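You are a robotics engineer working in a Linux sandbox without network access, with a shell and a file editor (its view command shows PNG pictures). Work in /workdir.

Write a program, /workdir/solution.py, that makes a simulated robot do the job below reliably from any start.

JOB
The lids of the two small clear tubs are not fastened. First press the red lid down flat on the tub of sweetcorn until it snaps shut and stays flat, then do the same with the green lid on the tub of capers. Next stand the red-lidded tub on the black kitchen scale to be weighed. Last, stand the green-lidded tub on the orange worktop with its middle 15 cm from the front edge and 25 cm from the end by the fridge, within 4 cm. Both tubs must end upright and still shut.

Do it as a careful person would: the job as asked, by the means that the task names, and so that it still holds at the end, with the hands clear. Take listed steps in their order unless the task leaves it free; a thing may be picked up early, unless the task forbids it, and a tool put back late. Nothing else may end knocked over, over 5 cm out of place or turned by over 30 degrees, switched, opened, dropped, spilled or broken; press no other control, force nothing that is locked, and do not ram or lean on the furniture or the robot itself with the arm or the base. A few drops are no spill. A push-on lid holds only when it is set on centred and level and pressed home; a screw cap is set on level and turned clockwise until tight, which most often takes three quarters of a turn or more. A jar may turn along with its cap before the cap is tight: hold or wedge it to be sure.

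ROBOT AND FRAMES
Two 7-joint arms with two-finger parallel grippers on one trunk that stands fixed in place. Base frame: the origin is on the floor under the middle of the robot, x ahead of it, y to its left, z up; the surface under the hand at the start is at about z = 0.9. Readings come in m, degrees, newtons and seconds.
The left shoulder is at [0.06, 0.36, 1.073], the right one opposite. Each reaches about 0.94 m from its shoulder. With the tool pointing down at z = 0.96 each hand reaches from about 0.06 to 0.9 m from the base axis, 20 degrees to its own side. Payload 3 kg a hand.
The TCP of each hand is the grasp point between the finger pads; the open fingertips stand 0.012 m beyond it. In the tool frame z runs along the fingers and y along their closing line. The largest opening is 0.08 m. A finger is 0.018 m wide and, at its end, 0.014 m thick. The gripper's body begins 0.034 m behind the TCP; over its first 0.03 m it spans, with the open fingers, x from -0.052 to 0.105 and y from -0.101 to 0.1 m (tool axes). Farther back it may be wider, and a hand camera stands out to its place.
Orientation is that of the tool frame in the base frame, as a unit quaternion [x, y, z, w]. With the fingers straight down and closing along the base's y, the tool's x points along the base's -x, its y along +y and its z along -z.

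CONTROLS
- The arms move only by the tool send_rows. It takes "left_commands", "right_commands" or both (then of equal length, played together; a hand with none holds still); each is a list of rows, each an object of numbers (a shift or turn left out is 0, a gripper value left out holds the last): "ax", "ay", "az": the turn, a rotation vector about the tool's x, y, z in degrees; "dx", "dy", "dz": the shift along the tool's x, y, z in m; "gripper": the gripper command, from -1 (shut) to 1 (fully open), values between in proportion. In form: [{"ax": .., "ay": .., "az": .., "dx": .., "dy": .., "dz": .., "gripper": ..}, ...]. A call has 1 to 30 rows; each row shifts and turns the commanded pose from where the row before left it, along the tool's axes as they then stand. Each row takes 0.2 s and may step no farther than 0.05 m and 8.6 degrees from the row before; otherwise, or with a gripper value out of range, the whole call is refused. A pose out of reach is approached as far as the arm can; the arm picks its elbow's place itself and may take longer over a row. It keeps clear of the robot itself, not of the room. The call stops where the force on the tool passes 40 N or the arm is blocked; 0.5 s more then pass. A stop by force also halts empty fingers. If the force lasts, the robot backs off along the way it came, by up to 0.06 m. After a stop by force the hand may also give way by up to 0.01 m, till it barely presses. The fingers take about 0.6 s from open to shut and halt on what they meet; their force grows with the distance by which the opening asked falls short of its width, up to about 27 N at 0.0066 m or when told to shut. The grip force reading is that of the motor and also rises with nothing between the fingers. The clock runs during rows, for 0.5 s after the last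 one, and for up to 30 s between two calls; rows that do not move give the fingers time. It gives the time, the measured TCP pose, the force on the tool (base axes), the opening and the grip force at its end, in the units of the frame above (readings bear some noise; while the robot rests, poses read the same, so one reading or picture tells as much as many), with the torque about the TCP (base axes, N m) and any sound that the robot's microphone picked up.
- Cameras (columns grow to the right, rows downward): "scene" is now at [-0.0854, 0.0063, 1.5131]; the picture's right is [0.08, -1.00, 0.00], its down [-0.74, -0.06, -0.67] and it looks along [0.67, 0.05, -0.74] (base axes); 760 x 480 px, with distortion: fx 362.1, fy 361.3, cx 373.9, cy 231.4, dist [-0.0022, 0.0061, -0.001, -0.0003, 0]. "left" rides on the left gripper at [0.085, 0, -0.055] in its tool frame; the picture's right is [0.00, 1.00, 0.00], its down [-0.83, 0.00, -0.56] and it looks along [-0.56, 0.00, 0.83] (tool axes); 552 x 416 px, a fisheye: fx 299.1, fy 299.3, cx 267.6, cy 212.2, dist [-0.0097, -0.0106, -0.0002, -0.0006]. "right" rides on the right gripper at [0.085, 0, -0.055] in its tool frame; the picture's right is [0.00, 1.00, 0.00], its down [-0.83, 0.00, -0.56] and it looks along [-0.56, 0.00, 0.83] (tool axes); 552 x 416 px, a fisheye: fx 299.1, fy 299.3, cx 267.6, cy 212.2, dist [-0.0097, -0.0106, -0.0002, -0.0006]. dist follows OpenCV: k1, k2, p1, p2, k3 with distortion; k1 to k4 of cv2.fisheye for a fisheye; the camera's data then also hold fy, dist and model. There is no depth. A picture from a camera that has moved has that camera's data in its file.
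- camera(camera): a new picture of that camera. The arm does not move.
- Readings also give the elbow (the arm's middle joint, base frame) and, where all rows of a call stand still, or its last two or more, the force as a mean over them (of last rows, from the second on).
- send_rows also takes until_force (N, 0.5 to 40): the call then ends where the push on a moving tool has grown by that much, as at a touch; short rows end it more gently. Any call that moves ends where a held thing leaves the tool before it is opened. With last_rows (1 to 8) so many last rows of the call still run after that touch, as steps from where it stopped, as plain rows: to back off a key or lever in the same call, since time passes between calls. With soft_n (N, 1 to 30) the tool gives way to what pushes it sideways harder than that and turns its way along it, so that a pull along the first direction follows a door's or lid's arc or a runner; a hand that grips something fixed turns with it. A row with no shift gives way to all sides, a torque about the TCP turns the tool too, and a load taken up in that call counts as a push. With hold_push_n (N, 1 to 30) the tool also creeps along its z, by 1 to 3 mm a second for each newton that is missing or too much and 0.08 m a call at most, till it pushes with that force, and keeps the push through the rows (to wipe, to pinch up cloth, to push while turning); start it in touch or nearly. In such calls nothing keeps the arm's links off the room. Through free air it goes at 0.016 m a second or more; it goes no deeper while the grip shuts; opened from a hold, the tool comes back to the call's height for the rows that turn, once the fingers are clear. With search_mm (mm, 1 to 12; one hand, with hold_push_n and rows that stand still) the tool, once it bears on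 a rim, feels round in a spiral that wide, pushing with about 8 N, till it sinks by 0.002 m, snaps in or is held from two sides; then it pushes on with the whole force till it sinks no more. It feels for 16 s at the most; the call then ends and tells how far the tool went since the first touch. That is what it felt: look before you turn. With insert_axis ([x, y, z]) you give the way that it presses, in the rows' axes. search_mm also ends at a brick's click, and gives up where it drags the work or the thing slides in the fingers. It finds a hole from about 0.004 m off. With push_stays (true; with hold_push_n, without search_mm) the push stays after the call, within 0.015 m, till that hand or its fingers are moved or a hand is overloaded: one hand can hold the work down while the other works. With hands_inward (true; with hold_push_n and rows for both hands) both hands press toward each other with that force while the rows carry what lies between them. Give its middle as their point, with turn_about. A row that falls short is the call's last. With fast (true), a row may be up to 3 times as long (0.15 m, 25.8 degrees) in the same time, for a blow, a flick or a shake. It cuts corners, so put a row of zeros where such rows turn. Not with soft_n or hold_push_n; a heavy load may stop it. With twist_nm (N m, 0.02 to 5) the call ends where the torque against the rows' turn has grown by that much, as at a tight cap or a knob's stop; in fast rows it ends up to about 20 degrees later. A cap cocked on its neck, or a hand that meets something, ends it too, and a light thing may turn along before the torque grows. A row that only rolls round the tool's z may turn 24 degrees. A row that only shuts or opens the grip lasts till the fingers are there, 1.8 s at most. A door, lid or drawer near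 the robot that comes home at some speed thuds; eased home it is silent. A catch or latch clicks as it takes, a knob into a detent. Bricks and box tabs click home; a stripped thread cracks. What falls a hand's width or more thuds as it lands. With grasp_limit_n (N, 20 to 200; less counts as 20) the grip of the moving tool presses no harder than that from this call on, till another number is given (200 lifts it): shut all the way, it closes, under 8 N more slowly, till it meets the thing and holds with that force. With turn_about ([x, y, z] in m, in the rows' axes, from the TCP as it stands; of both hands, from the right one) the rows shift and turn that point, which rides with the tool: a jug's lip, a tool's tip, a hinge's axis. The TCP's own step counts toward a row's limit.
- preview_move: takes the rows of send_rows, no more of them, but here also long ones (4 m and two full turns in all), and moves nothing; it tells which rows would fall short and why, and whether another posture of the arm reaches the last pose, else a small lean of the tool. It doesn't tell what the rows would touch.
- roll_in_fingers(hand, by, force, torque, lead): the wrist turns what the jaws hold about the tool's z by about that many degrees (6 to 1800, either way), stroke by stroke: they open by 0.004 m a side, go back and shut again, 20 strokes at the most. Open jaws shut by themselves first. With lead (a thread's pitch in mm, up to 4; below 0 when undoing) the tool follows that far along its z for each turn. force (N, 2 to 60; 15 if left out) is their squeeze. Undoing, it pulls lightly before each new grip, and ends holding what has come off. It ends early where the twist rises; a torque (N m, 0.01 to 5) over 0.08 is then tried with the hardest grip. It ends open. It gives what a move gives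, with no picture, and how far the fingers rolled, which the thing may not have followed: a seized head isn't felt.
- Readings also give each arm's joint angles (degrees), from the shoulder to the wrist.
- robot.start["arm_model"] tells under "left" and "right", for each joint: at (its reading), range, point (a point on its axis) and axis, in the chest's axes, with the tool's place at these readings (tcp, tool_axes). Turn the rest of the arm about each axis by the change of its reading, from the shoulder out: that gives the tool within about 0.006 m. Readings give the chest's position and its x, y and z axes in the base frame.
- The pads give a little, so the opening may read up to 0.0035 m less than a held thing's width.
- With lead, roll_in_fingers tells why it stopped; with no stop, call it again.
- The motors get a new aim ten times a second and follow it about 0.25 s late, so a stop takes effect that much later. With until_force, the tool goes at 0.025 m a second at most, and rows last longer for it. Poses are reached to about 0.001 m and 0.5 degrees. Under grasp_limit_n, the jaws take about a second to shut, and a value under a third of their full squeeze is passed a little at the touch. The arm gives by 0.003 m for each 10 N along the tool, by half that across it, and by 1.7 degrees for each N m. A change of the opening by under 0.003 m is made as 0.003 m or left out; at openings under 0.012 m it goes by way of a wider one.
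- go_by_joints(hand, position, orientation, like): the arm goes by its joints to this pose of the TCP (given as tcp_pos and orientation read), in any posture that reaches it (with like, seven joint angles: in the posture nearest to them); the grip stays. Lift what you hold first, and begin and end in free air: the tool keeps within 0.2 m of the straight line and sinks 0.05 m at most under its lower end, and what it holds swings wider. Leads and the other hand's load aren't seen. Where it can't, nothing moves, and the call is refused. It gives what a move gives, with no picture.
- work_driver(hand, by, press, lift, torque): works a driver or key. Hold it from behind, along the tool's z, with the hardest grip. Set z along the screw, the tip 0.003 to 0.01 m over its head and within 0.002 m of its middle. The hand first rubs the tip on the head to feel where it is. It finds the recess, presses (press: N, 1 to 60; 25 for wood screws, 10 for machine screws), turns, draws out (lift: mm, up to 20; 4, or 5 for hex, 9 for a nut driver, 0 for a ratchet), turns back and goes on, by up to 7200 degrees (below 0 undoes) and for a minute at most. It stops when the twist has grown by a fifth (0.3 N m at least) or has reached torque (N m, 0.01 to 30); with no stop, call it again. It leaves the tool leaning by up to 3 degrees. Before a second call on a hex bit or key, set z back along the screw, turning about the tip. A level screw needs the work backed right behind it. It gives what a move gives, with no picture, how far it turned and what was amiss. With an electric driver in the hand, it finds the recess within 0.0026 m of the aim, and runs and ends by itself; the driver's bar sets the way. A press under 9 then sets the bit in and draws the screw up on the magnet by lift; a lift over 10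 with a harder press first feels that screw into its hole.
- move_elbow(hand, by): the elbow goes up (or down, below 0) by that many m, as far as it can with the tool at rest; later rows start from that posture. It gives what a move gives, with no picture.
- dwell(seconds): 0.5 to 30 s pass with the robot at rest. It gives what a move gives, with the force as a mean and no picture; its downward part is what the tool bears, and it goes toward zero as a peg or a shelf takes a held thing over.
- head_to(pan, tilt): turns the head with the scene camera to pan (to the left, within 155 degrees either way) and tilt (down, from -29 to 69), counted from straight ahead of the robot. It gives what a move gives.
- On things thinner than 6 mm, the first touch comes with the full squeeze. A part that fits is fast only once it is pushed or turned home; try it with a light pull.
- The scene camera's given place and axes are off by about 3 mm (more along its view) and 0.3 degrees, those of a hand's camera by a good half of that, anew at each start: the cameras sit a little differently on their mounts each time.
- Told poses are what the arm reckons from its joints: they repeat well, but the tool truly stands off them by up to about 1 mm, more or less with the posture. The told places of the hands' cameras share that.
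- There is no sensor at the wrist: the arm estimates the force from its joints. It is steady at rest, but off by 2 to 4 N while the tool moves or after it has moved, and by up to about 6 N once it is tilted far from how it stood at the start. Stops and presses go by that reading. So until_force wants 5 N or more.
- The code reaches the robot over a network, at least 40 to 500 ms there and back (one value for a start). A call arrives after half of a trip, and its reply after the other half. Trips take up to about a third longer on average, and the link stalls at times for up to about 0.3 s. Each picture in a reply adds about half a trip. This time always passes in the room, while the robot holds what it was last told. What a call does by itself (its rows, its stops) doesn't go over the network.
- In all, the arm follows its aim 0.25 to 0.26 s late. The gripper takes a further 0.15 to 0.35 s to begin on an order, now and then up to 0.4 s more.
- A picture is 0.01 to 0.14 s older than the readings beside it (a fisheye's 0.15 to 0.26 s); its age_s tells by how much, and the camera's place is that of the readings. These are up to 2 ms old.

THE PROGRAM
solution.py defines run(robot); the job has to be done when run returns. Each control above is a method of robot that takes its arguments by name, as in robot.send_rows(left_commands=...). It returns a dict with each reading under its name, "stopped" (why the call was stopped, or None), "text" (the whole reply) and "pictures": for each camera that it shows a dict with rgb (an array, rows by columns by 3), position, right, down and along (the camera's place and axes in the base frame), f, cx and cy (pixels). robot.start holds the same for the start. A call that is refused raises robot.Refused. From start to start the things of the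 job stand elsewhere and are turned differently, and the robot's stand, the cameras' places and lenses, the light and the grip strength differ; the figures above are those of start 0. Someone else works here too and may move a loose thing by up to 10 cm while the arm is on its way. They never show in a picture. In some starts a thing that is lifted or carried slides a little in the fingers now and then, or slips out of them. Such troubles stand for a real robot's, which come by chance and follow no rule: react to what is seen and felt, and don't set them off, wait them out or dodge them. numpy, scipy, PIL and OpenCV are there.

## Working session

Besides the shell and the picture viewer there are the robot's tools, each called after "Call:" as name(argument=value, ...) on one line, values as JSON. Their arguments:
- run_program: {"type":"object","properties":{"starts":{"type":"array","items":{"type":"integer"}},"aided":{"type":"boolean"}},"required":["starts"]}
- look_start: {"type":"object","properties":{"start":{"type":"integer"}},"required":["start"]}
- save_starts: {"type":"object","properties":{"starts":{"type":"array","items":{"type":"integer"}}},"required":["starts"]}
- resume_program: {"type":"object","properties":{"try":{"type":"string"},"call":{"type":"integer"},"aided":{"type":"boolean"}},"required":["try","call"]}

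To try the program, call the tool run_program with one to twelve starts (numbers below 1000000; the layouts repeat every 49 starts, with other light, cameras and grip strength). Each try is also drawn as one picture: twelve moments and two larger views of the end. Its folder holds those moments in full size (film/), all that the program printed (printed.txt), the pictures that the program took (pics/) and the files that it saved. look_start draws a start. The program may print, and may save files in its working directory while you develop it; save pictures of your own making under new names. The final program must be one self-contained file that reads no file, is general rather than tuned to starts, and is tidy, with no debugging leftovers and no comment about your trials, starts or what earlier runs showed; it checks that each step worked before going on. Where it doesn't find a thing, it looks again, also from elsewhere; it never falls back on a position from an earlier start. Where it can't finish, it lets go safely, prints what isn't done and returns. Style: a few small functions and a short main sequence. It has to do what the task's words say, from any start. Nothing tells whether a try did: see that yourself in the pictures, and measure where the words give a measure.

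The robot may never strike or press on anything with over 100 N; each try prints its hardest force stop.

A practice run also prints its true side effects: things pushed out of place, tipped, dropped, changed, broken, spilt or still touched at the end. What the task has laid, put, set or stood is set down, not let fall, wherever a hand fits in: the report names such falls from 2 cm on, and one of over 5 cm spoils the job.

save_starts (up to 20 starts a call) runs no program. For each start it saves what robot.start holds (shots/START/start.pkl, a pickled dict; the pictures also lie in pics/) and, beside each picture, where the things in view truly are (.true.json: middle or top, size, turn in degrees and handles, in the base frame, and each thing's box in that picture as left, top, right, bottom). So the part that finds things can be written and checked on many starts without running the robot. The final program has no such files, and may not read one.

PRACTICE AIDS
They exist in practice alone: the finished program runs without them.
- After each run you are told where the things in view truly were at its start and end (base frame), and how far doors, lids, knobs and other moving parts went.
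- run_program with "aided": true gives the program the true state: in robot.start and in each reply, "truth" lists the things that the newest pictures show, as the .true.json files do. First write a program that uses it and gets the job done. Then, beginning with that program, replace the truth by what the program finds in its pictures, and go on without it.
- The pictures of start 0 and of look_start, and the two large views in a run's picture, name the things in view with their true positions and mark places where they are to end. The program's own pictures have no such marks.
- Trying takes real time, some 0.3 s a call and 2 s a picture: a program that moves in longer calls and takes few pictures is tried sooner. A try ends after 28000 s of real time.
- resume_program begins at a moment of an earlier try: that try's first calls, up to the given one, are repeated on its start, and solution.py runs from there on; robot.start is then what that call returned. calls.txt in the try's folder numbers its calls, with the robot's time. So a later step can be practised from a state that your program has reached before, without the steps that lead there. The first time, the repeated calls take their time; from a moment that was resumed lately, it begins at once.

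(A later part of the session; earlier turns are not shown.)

```bash
cd /workdir; cat > dev/summ.py <<'E'
import sys,glob,re,os
runs=sorted(glob.glob('runs/*'))[-int(sys.argv[1]):]
for d in runs:
    if not os.path.exists(d+'/notes.txt'): print(d,'no notes'); continue
    L=open(d+'/notes.txt').read().split('\n')
    seq=[]
    for l in L:
        m=re.match(r'#(\d+) (\d+)s (\w+) (.*)',l)
        if m and not m[3].startswith('find'): seq.append(m[3][0].upper() if 'False' not in m[4] and not (m[3].startswith('plan') and 'None' in m[4]) else '!'+m[3][0])
        elif m and '-> None' in l: seq.append('?'+m[3][5]+m[1])
        if 'stopped' in l and 'touch' not in l: seq.append('<stop %s>'%l.split()[0])
        h=re.search(r'heard: ([^\']*)',l)
        if h and h[1]!='snap': seq.append('<%s %s>'%(h[1],l.split()[0]))
    print(d,' '.join(seq),'|',open(d+'/printed.txt').read().strip()[-150:])
E
python3 dev/summ.py 12
```

```text
runs/008_start0 N P N P P T C P T C | Done.
runs/008_start1 N P N P P T C P T C | Done.
runs/008_start10 N P N P P T C P T C | Done.
runs/008_start11 N P N P P T C P T C | Done.
runs/008_start12 N P N P P T C P T C | Done.
runs/008_start3 N P N P P T C P T C | Done.
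runs/008_start4 N P N P P T C P T C | Done.
runs/008_start5 N P N P P T C P T C | Done.
runs/008_start6 N P N P P T C P T C | Done.
runs/008_start7 N P N P P T C P T C | Done.
runs/008_start8 N P N P P T C P T C | Done.
runs/008_start9 N P N P P T C P T C | Done.
```

```bash
cd /workdir && cat dev/main.py
```

```text
"""Shut the lids of two tubs, then stand one tub on the scale and one at a measured spot.

A loose lid lies cocked on its tub: a nudge at its low end seats it, and a press snaps it shut.
A shut lid is as wide as the open jaws, so the pads slide in under it from one end and grip the tub.
Lengths are in m, angles in degrees, places in the base frame.
"""
from collections import namedtuple

import cv2
import numpy as np
from scipy.optimize import least_squares
from scipy.spatial.transform import Rotation
from scipy.stats import siegelslopes

WORKTOP = 0.9                        # height of the worktop
EDGE_THICKNESS = 0.024               # of the worktop's front edge
FROM_FRONT, FROM_END = 0.15, 0.25    # where the green-lidded tub is to stand
SCALE_SIZE = (0.22, 0.17, 0.018)
PAN_OFFSET = 0.018                   # from the scale's middle, away from its display
LID_HALF_LENGTH = 0.0575
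LID_HEIGHT = 0.046                   # of a lid's middle over the foot of its tub
PRESS_HEIGHT = 0.061                 # of the TCP over the tub's foot, the fingertips on a seated lid
LEVEL_TILT = 5.0                     # a lid that seems to tilt less lies flat
SHUT, OPEN = -1.0, 1.0
UP = np.array([0.0, 0.0, 1.0])

Lid = namedtuple("Lid", "middle yaw tilt downhill misfit")
Pose = namedtuple("Pose", "position yaw lean")
Grasp = namedtuple("Grasp", "yaw lean offset")


class Unfinished(Exception):
    """A step that cannot be done."""


def heading(yaw):
    return np.array([np.cos(np.radians(yaw)), np.sin(np.radians(yaw)), 0.0])


def bearing(vector):
    return np.degrees(np.arctan2(vector[1], vector[0]))


def wrap(angle):
    return (angle + 180) % 360 - 180


def apart(a, b):
    return np.hypot(a[0] - b[0], a[1] - b[1])


def at_height(point, z):
    return np.array([point[0], point[1], z])


# ---------------------------------------------------------------- seeing

def project(picture, points):
    """The pixels at which a picture shows these points."""
    axes = np.array([picture["right"], picture["down"], picture["along"]])
    x, y, z = np.moveaxis((points - picture["position"]) @ axes.T, -1, 0)
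    k = picture["dist"]
    if picture["model"] == "fisheye":
        radius = np.hypot(x, y) + 1e-9
        angle = np.minimum(np.arctan2(radius, z), 1.5)
        gain = angle * np.polyval([k[3], k[2], k[1], k[0], 1], angle ** 2) / radius
        u, v = x * gain, y * gain
    else:
        x, y = x / np.maximum(z, 0.01), y / np.maximum(z, 0.01)
        square = np.minimum(x * x + y * y, 3.0)
        gain = np.polyval([k[4], k[1], k[0], 1], square)
        u = x * gain + 2 * k[2] * x * y + k[3] * (square + 2 * x * x)
        v = y * gain + 2 * k[3] * x * y + k[2] * (square + 2 * y * y)
    return np.float32(picture["f"] * u + picture["cx"]), np.float32(picture["fy"] * v + picture["cy"])


def white_balanced(rgb):
    """The picture without its colour cast: its palest parts are taken to be grey."""
    unclipped = rgb[rgb.max(axis=2) < 250]
    paleness = unclipped.min(axis=1)
    white = np.median(unclipped[paleness >= np.percentile(paleness, 95)], axis=0) + 1
    return rgb * np.clip(white[1] / white, 0.75, 1.3)


def top_view(picture, middle, span, cells=700):
    """A picture redrawn on the level of a point, around it: its colours (r, g, b) and each cell's x, y."""
    ticks = np.linspace(-span / 2, span / 2, cells)
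    x, y = np.meshgrid(middle[0] + ticks, middle[1] + ticks)
    u, v = project(picture, np.dstack([x, y, np.full_like(x, middle[2])]))
    smooth = white_balanced(cv2.GaussianBlur(np.float32(picture["rgb"]), (0, 0), 0.7))
    return np.moveaxis(cv2.remap(smooth, u, v, cv2.INTER_LINEAR), 2, 0), np.dstack([x, y])


def blobs(mask, places, thinnest, least_area):
    """The patches of a mask, largest first: each as a mask with its holes filled, its outline and its area."""
    cell = places[0, 1, 0] - places[0, 0, 0]
    brush = cv2.getStructuringElement(cv2.MORPH_ELLIPSE, (2 * round(thinnest / cell / 2) + 1,) * 2)
    mask = cv2.morphologyEx(np.uint8(mask), cv2.MORPH_OPEN, brush)
    contours = cv2.findContours(mask, cv2.RETR_EXTERNAL, cv2.CHAIN_APPROX_NONE)[0]
    for contour in sorted(contours, key=cv2.contourArea, reverse=True):
        area = cv2.contourArea(contour) * cell ** 2
        if area >= least_area:
            filled = cv2.drawContours(np.zeros_like(mask), [contour], -1, 1, cv2.FILLED) > 0
            yield filled, places[contour[:, 0, 1], contour[:, 0, 0]], area


def rectangle(outline):
    """Middle, length, width and yaw of the smallest rectangle round an outline."""
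    middle, (a, b), angle = cv2.minAreaRect(np.float32(outline))
    return np.array(middle), max(a, b), min(a, b), angle if a >= b else angle + 90


def lid_shape():
    """Points that span a lid (skirt, top and end tabs) and the corners of its label, in the lid's frame."""
    angles = np.radians(np.arange(3.75, 360, 7.5))
    circle = np.c_[np.cos(angles), np.sin(angles)]
    half, corner = np.array([0.0567, 0.0395]), np.array([0.0335, 0.0259])
    rings = [np.c_[np.sign(circle) * (half - corner) + circle * (corner - inset), np.full(len(circle), z)]
             for inset, z in ((0, -0.0061), (0, 0.0058), (0.0027, 0.0085))]
    signs = np.array([[1, 1, 1], [1, -1, 1], [-1, 1, 1], [-1, -1, 1]])
    return np.vstack(rings + [signs * [0.0531, 0.0151, -0.0188]]), signs * [0.0296, 0.0097, 0.0062]


def fit_lid(eye, level, outlines):
    """The pose in which a lid, seen from the eye, casts these outlines of itself and its label on a level."""
    directions = np.array([heading(yaw)[:2] for yaw in range(0, 360, 5)]).T
    extents = [(outline @ directions).max(axis=0) for outline in outlines]
    shapes = lid_shape()
    middle, _, _, yaw = rectangle(outlines[1])
    trust_in_level = (np.linalg.norm(eye - [*middle, level]) / 0.15) ** 2

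    def turn(pose):
        return Rotation.from_euler("ZYX", pose[3:], degrees=True)

    def errors_mm(pose):
        errors = [[(pose[2] - level) * trust_in_level]]
        for shape, extent in zip(shapes, extents):
            rays = turn(pose).apply(shape) + pose[:3] - eye
            cast = eye[:2] + rays[:, :2] * (level - eye[2]) / rays[:, 2:]
            errors.append((cast @ directions).max(axis=0) - extent)
        return 1000 * np.concatenate(errors)

    fit = least_squares(errors_mm, [*middle, level, yaw, 0, 0], loss="soft_l1", f_scale=0.5,
                        x_scale=[0.001, 0.001, 0.003, 1, 3, 3], max_nfev=60)
    normal = turn(fit.x).apply(UP)
    return Lid(fit.x[:3], wrap(fit.x[3]), np.degrees(np.arccos(normal[2])), bearing(normal), np.abs(fit.fun).mean())


def find_lid(picture, colour, near, span, worst_misfit):
    """The labelled lid of this colour around a point, or None."""
    rgb, places = top_view(picture, near, span)
    r, g, b = rgb
    if colour == "red":
        mask = (r - g > 0.25 * r + 2) & (g - b < 0.15 * (r - b))
    else:
        mask = (g - r > 0.12 * g + 2) & (g > b)
    paleness = rgb.min(axis=0)
    lids = []
    for inside, outline, area in blobs(mask, places, 0.002, 0.004):
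        dull, pale = np.percentile(paleness[inside], [40, 96])
        label = next(blobs(inside & ~mask & (paleness > (dull + pale) / 2), places, 0, 0.0004), None)
        if label and area < 0.016:
            lids.append(fit_lid(picture["position"], near[2], [outline, label[1]]))
    return min((lid for lid in lids if lid.misfit < worst_misfit), key=lambda lid: lid.misfit, default=None)


def find_pan(picture):
    """The middle of the scale's pan, or None: the scale is a black rectangle with a pale display at one end."""
    rgb, places = top_view(picture, [0.75, 0.0, WORKTOP + SCALE_SIZE[2]], 1.0)
    r, g, b = rgb
    orange = (r - b > 0.5 * r) & (g > b)
    if not orange.any():
        return None
    black = (rgb.max(axis=0) < 0.55 * np.percentile(r[orange], 75)) & (r - b < 0.3 * r) & (g - r < 0.2 * g)
    for inside, outline, _ in blobs(black & (r > 0), places, 0.008, 0.02):
        middle, length, width, yaw = rectangle(outline)
        if abs(length - SCALE_SIZE[0]) > 0.04 or abs(width - SCALE_SIZE[1]) > 0.025:
            continue
        along = (places - middle) @ heading(yaw)[:2]
        across = (places - middle) @ heading(yaw + 90)[:2]
        pale = (rgb.min(axis=0) > 2 * np.median(g[inside])) & (abs(across) < 0.04) & (abs(along) < 0.1)
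        if pale.any():
            away = -np.sign(along[pale].mean()) * heading(yaw)
            return at_height(middle, WORKTOP + SCALE_SIZE[2]) + PAN_OFFSET * away
    return None


def find_spot(picture):
    """The spot measured from the worktop's front edge and its left end, by the fridge, or None."""
    (r, g, b), places = top_view(picture, [0.55, 0.3, WORKTOP], 1.0, cells=500)
    warm = (r - g > 0.2 * r + 1) & (r - b > 0.25 * r + 1)
    warm = cv2.morphologyEx(np.uint8(warm), cv2.MORPH_CLOSE, np.ones((5, 5), np.uint8))
    worktop = next(blobs(warm, places, 0.03, 0.12), None)
    if worktop is None:
        return None
    inside = worktop[0]
    rows = np.flatnonzero(inside.any(axis=1))[::4]
    eye = picture["position"]
    front = places[rows, inside[rows].argmax(axis=1)]
    front = eye[:2] + (front - eye[:2]) * (1 + EDGE_THICKNESS / (eye[2] - WORKTOP))  # its underside is the outline
    slope, intercept = siegelslopes(front[:, 0], front[:, 1])
    inward = heading(-np.degrees(np.arctan(slope)))
    leftward = np.cross(UP, inward)
    depth = (places[inside] - [intercept, 0]) @ inward[:2]
    side = places[inside] @ leftward[:2]
    strips = [side[abs(depth - d) < 0.005] for d in np.arange(0.03, 0.35, 0.01)]
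    ends = np.array([strip.max() for strip in strips if len(strip)])
    straight_front = np.mean(abs(front[:, 0] - intercept - slope * front[:, 1]) < 0.008) > 0.6
    if not straight_front or np.sum(abs(ends - np.median(ends)) < 0.008) < 16 or inside[-1].any():
        return None
    return (intercept * inward[0] + FROM_FRONT) * inward + (np.median(ends) - FROM_END) * leftward + WORKTOP * UP


# ---------------------------------------------------------------- moving

def tool_rotation(yaw, lean):
    """Fingers down, the hand's camera looking along the yaw; a lean tips the fingers that way."""
    return Rotation.from_euler("ZY", [yaw, 180 - lean], degrees=True)


class Hand:
    """One arm with its gripper and camera."""

    def __init__(self, robot, name):
        self.robot, self.name = robot, name
        self.side = 1 if name == "left" else -1
        self.shoulder = np.array([0.06, 0.36 * self.side, 0.0])
        self.reading = robot.start
        self.heard_snap = False

    def pose(self):
        axes = Rotation.from_quat(self.reading[self.name + "_orientation"]).as_matrix()
        yaw = wrap(bearing(axes[:, 1]) - 90)
        lean = np.degrees(np.arctan2(axes[:, 2] @ heading(yaw), -axes[2, 2]))
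        return Pose(np.array(self.reading[self.name + "_tcp_pos"]), yaw, lean)

    def gap(self):
        return self.reading[self.name + "_finger_gap"]

    def yaws(self, axis):
        """The two yaws along an axis, the easier one for this arm first."""
        return sorted((wrap(axis), wrap(axis + 180)), key=lambda yaw: abs(yaw + 15 * self.side))

    def rows(self, poses, step, turn):
        """Rows that lead the tool straight from each of these poses to the next."""
        here = self.pose()
        position, rotation = here.position, Rotation.from_quat(self.reading[self.name + "_orientation"])
        rows = []
        for start, end in zip([here] + poses, poses):
            count = 1 + int(max(np.linalg.norm(end.position - start.position) / step,
                                np.hypot(end.yaw - start.yaw, end.lean - start.lean) / turn))
            for share in np.arange(1, count + 1) / count:
                aim = Pose(*(a + share * (b - a) for a, b in zip(start, end)))
                shift = rotation.inv().apply(aim.position - position)
                twist = (rotation.inv() * tool_rotation(aim.yaw, aim.lean)).as_rotvec(degrees=True)
                rows.append(dict(zip(("dx", "dy", "dz", "ax", "ay", "az"), map(float, [*shift, *twist]))))
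                position, rotation = aim.position, tool_rotation(aim.yaw, aim.lean)
        return rows

    def send(self, rows, **options):
        """Plays the rows; true if they all ran."""
        for first in range(0, len(rows), 30):
            self.reading = self.robot.send_rows(**{self.name + "_commands": rows[first:first + 30]}, **options)
            self.heard_snap |= any(line.startswith("heard") and "snap" in line
                                   for line in self.reading["text"].splitlines())
            if self.reading["stopped"]:
                return False
        return True

    def move(self, *poses, step=0.035, turn=7.0, grip=None, **options):
        """Goes through the poses; true if it got to the last one."""
        rows = self.rows(list(poses), step, turn)
        if grip is not None:
            rows[0]["gripper"] = grip
        ran = self.send(rows, **options)
        return ran and np.linalg.norm(self.pose().position - poses[-1].position) < 0.006

    def grip(self, value, **options):
        self.send([{"gripper": value}], **options)

    def can_reach(self, *poses):
        rows = self.rows(list(poses), step=1.0, turn=60.0)
        return "every row is in reach" in self.robot.preview_move(**{self.name + "_commands": rows})["text"]

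    def rise(self, z=WORKTOP + 0.12):
        """Straight up, clear of the tubs."""
        pose = self.pose()
        if pose.position[2] < z - 0.005:
            self.move(pose._replace(position=at_height(pose.position, z)))

    def hover(self, point, yaw):
        """Holds the open hand over a point, or as near to it as the arm reaches."""
        outward = at_height(point, 0) - self.shoulder
        excess = np.linalg.norm(outward) - 0.75
        if excess > 0.03:
            yaw = bearing(outward)
        self.rise()
        self.move(Pose(point + 0.12 * UP - max(excess, 0) * heading(bearing(outward)), yaw, 0), grip=OPEN)

    def park(self, y=0.4):
        """Takes the hand out of the other one's way and out of the scene camera's view."""
        place = np.array([0.45, y * self.side, WORKTOP + 0.3])
        if np.linalg.norm(self.pose().position - place) > 0.01:
            self.rise()
            self.move(Pose(place, 0, 0), grip=OPEN)


# ---------------------------------------------------------------- looking

def take_picture(robot, camera):
    return robot.camera(camera=camera)["pictures"][camera]


def survey(robot, hands, find, what):
    """What the finder sees with the scene camera, looking again in other ways until it finds it."""
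    for pan, tilt, y in ((12, 42, 0.4), (-5, 38, 0.5), (28, 48, 0.25), (5, 50, 0.45)):
        for hand in hands:
            hand.park(y)
        robot.head_to(pan=pan, tilt=tilt)
        robot.dwell(seconds=0.5)
        found = find(take_picture(robot, "scene"))
        if found is not None:
            return found
    raise Unfinished(f"{what} was not found")


def spot_lid(robot, hands, colour):
    """Roughly where a lid is."""
    middle = np.array([0.65, 0.05, WORKTOP + LID_HEIGHT])
    return survey(robot, hands, lambda picture: find_lid(picture, colour, middle, 1.1, 4.0), f"the {colour} lid")


def inspect_lid(robot, hands, hand, colour, lid):
    """Exactly how a lid lies, seen from right over it, with the hand turned along it."""
    for _ in range(6):
        for other in hands:
            if other is not hand:
                other.park()
        hand.hover(lid.middle, hand.yaws(lid.yaw)[0])
        seen = find_lid(take_picture(robot, hand.name), colour, lid.middle, 0.4, 1.5)
        if seen and apart(seen.middle, lid.middle) < 0.025:
            return seen
        lid = seen or spot_lid(robot, hands, colour)
    raise Unfinished(f"the {colour} lid could not be made out")


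# ---------------------------------------------------------------- shutting a lid

def nudge_lid(hand, lid, side):
    """Pushes a lid toward its middle with the shut fingertips, from the end that lies on this side."""
    end = min((lid.yaw, lid.yaw + 180), key=lambda yaw: abs(wrap(yaw - side)))
    yaw = hand.yaws(lid.yaw)[0]
    touch = at_height(lid.middle, WORKTOP + 0.048) + (LID_HALF_LENGTH + 0.009) * heading(end)
    start = touch + 0.012 * heading(end)
    push = -0.014 * heading(end + np.clip(wrap(side - end), -15, 15))
    hand.move(Pose(start + 0.055 * UP, yaw, 0), grip=SHUT)
    if hand.move(Pose(start, yaw, 0), step=0.005, until_force=7):
        hand.move(Pose(touch, yaw, 0), Pose(touch + push, yaw, 0), step=0.003, until_force=8)
        hand.move(Pose(start, yaw, 0))
    hand.rise()


def press_lid(hand, lid):
    """Presses a seated lid at its middle; true if it was heard to snap."""
    yaw = hand.yaws(lid.yaw)[0]
    seat = at_height(lid.middle, WORKTOP + PRESS_HEIGHT)
    hand.heard_snap = False
    hand.move(Pose(seat + 0.025 * UP, yaw, 0), grip=SHUT)
    hand.move(Pose(seat - 0.008 * UP, yaw, 0), step=0.004, until_force=6)
    if abs(hand.pose().position[2] - seat[2]) < 0.005:
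        for force in (16, 30):
            if not hand.heard_snap:
                hand.send([{}] * 8, hold_push_n=force)
    hand.rise()
    return hand.heard_snap


def shut_lid(robot, hands, colour):
    """Seats and presses a lid until it has snapped and is seen to stay flat; gives it as it then lies."""
    lid = spot_lid(robot, hands, colour)
    hand = min(hands, key=lambda hand: apart(hand.shoulder, lid.middle))
    snapped, failed_presses = False, 0
    for _ in range(12):
        lid = inspect_lid(robot, hands, hand, colour, lid)
        if lid.tilt > LEVEL_TILT:
            snapped = False
            nudge_lid(hand, lid, lid.downhill)
        elif snapped:
            return lid
        else:
            snapped = press_lid(hand, lid)
    raise Unfinished(f"the {colour} lid is not shut")


# ---------------------------------------------------------------- moving a tub

def holding_pose(foot, grasp, back=0.0, lift=0.0):
    """The tool's pose with its pads under the lid of a tub that stands on this point, or back from there."""
    height = 0.0235 + 0.002 * grasp.lean / 15 + lift
    return Pose(foot + height * UP - (grasp.offset + back) * heading(grasp.yaw), grasp.yaw, grasp.lean)


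def plan_carry(hand, lid, goal):
    """The grasps in which this hand takes the tub and sets it down, leaning for a far goal; or None."""
    foot = at_height(lid.middle, WORKTOP)
    distance = apart(hand.shoulder, goal)
    lean = np.clip((distance - 0.76) / 0.0035, 0, 15)
    offset = np.clip(distance - 0.83, 0, 0.02)
    put = Grasp(bearing(goal - hand.shoulder), lean, offset)
    goal = goal - np.clip(distance - 0.862, 0, 0.03) * heading(put.yaw)
    for yaw in hand.yaws(lid.yaw):
        take = put._replace(yaw=yaw)
        if hand.can_reach(holding_pose(foot, take, 0.08, 0.08), holding_pose(foot, take, 0.08),
                          holding_pose(foot, take), holding_pose(goal, put, lift=0.02)):
            return foot, take, goal, put
    return None


def holds_tub(hand):
    return 0.05 < hand.gap() < 0.07


def let_go(hand, foot, grasp):
    """Opens, draws the pads out from under the lid, and rises."""
    hand.grip(OPEN)
    hand.move(holding_pose(foot, grasp), step=0.003, until_force=8)
    hand.move(holding_pose(foot, grasp, back=0.095 - grasp.offset), step=0.008)
    hand.rise()


def take_tub(hand, foot, grasp):
    """Comes down before the tub's end, slides in under its lid and grips; true if the tub is held."""
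    back = 0.08 - grasp.offset
    hand.move(holding_pose(foot, grasp, back, lift=0.07), grip=OPEN)
    if not hand.move(holding_pose(foot, grasp, back), step=0.005, until_force=7):
        hand.rise()
        return False
    if hand.move(holding_pose(foot, grasp), step=0.005, until_force=8):
        hand.grip(SHUT, grasp_limit_n=20)
        if holds_tub(hand):
            return True
    let_go(hand, foot, grasp)
    return False


def carry_tub(hand, foot, take, goal, put):
    """Carries the held tub low over the worktop and sets it down."""
    lift = 0.018
    lifted = holding_pose(at_height(foot, max(foot[2], goal[2])), take, lift=lift)
    over = holding_pose(at_height(goal, max(foot[2], goal[2])), put, lift=lift)
    hand.move(lifted, step=0.01)
    if holds_tub(hand):
        hand.move(over, step=0.02, turn=5)
    if holds_tub(hand):
        hand.move(holding_pose(goal, put, lift=-0.006), step=0.003, until_force=6)
        let_go(hand, goal, put)
    else:
        hand.grip(OPEN)
        hand.rise()


def stand_tub(robot, hands, colour, find_goal, what):
    """Moves a tub until it is seen standing at its goal."""
    goal = survey(robot, hands, find_goal, what)
    lid = spot_lid(robot, hands, colour)
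    hand = hands[0]
    for _ in range(6):
        lid = inspect_lid(robot, hands, hand, colour, lid)
        if apart(lid.middle, goal) < 0.025:
            return
        plan = plan_carry(hand, lid, goal)
        if plan is None:
            break
        if take_tub(hand, *plan[:2]):
            carry_tub(hand, *plan)
            lid = lid._replace(middle=plan[2] + LID_HEIGHT * UP, yaw=plan[3].yaw)
    raise Unfinished(f"the {colour}-lidded tub does not stand on {what}")


def run(robot):
    hands = [Hand(robot, "left"), Hand(robot, "right")]
    try:
        shut_lid(robot, hands, "red")
        shut_lid(robot, hands, "green")
        stand_tub(robot, hands, "red", find_pan, "the scale")
        stand_tub(robot, hands, "green", find_spot, "its spot on the worktop")
        print("Done.")
    except Unfinished as trouble:
        print(f"Not done: {trouble}.")
    for hand in hands:
        hand.park()
```

```bash
cd /workdir && cat dev/wrap.py dev/summ.py dev/pics.py && ls runs | tail -30
```

```text
# ======== development wrapper (logging only)
import pickle as _pickle, traceback as _tb
_run = run
_state = dict(n=0, truth=[], t=0.0, pics=[], depth=0)
def _note(*a): print(*a, file=open('notes.txt', 'a'))
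def _mm(v): return [int(round(1000 * x)) for x in v]
def _truth():
    T = [t for t in _state['truth'] if t['name'] in ('lid', 'kitchen scale pan') or t['name'].endswith(' tub')]
    return ' | '.join(sorted(f"{t['name'][:3]} {_mm(t.get('centre', t.get('top')))} y{t['yaw']:.0f} t{t.get('tilt','')}" for t in T))
class _Spy:
    def __init__(s, r): s.r = r; s.start = r.start; s.Refused = r.Refused
    def __getattr__(s, name):
        f = getattr(s.r, name)
        def call(**k):
            out = f(**k); _state['n'] += 1
            _state['t'] = out.get('time', _state['t'])
            if 'truth' in out: _state['truth'] = out['truth']
            if name == 'camera':
                _state['pics'].append((_state['n'], k['camera'], out)); _pickle.dump(_state['pics'], open('log.pkl', 'wb'))
            if name == 'send_rows':
                h = 'left' if 'left_commands' in k else 'right'
                ex = [l[:150].replace('the force on the tool changed by as much as was asked; the commanded pose now lies on the row\'s line, as far along as the tool got','touch') for l in [x.replace('the force on the tool changed by as much as was asked; the commanded pose now lies on the row\'s line, as far along as the tool got','touch') for x in out['text'].split('\n')] if not l.startswith(('time', 'left_', 'right_', 'chest', 'head pan', 'left joints', 'right joints'))]
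                _note(f"    #{_state['n']} {_state['t']:.0f}s {h[0]} {np.round(np.array(out[h+'_tcp_pos'])*1000,1).tolist()} F{np.round(out[h+'_force']).astype(int).tolist()} gap{out[h+'_finger_gap']*1000:.0f}", ex or '', '::', _truth())
            if name == 'preview_move' and 'every row' not in out['text']: _note('    preview', out['text'][:200])
            return out
        return call
def _fmt(x):
    if isinstance(x, Lid): return f"Lid{_mm(x.middle)} y{x.yaw:.1f} t{x.tilt:.1f} d{x.downhill:.0f} m{x.misfit:.2f}"
    if isinstance(x, np.ndarray): return str(_mm(x))
    if isinstance(x, tuple): return '(' + ', '.join(map(_fmt, x)) + ')'
    if isinstance(x, float): return f'{x:.3g}'
    return str(x)
def _trace(name):
    f = globals()[name]
    def g(*a, **k):
        out = f(*a, **k)
        _note(f"#{_state['n']} {_state['t']:.0f}s {name}", *[x for x in a if isinstance(x, str)], '->', _fmt(out), ('::' + _truth()) if name.startswith('find') else '')
        return out
    globals()[name] = g
for _n in list(globals()):
    if _n.startswith(('find_', 'nudge_', 'press_', 'plan_', 'take_tub', 'carry_', 'drag_', 'make_')) and callable(globals()[_n]): _trace(_n)
def run(robot):
    try: _run(_Spy(robot))
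    except Exception: _note(_tb.format_exc()); raise
import sys,glob,re,os
runs=sorted(glob.glob('runs/*'))[-int(sys.argv[1]):]
for d in runs:
    if not os.path.exists(d+'/notes.txt'): print(d,'no notes'); continue
    L=open(d+'/notes.txt').read().split('\n')
    seq=[]
    for l in L:
        m=re.match(r'#(\d+) (\d+)s (\w+) (.*)',l)
        if m and not m[3].startswith('find'): seq.append(m[3][0].upper() if 'False' not in m[4] and not (m[3].startswith('plan') and 'None' in m[4]) else '!'+m[3][0])
        elif m and '-> None' in l: seq.append('?'+m[3][5]+m[1])
        if 'stopped' in l and 'touch' not in l: seq.append('<stop %s>'%l.split()[0])
        h=re.search(r'heard: ([^\']*)',l)
        if h and h[1]!='snap': seq.append('<%s %s>'%(h[1],l.split()[0]))
    print(d,' '.join(seq),'|',open(d+'/printed.txt').read().strip()[-150:])
import sys,cv2,glob,numpy as np
d=sys.argv[1]; want=sys.argv[2:]
f=[x for x in sorted(glob.glob(d+'/pics/*.png')) if not want or any(w in x.split('/')[-1] for w in want)]
ims=[]
for x in f:
    im=cv2.resize(cv2.imread(x),(552,416)) if 'scene' not in x else cv2.imread(x)[0:416,130:682].copy()
    cv2.putText(im,x.split('/')[-1],(60,20),0,0.6,(0,255,255),2); ims.append(im)
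while len(ims)%3: ims.append(np.zeros_like(ims[0]))
cv2.imwrite('dev/m.png',np.vstack([np.hstack(ims[i:i+3]) for i in range(0,len(ims),3)]))
003_start0
004_start0
005_start0
006_start0
007_start2
008_start0
008_start1
008_start10
008_start11
008_start12
008_start3
008_start4
008_start5
008_start6
008_start7
008_start8
008_start9
```

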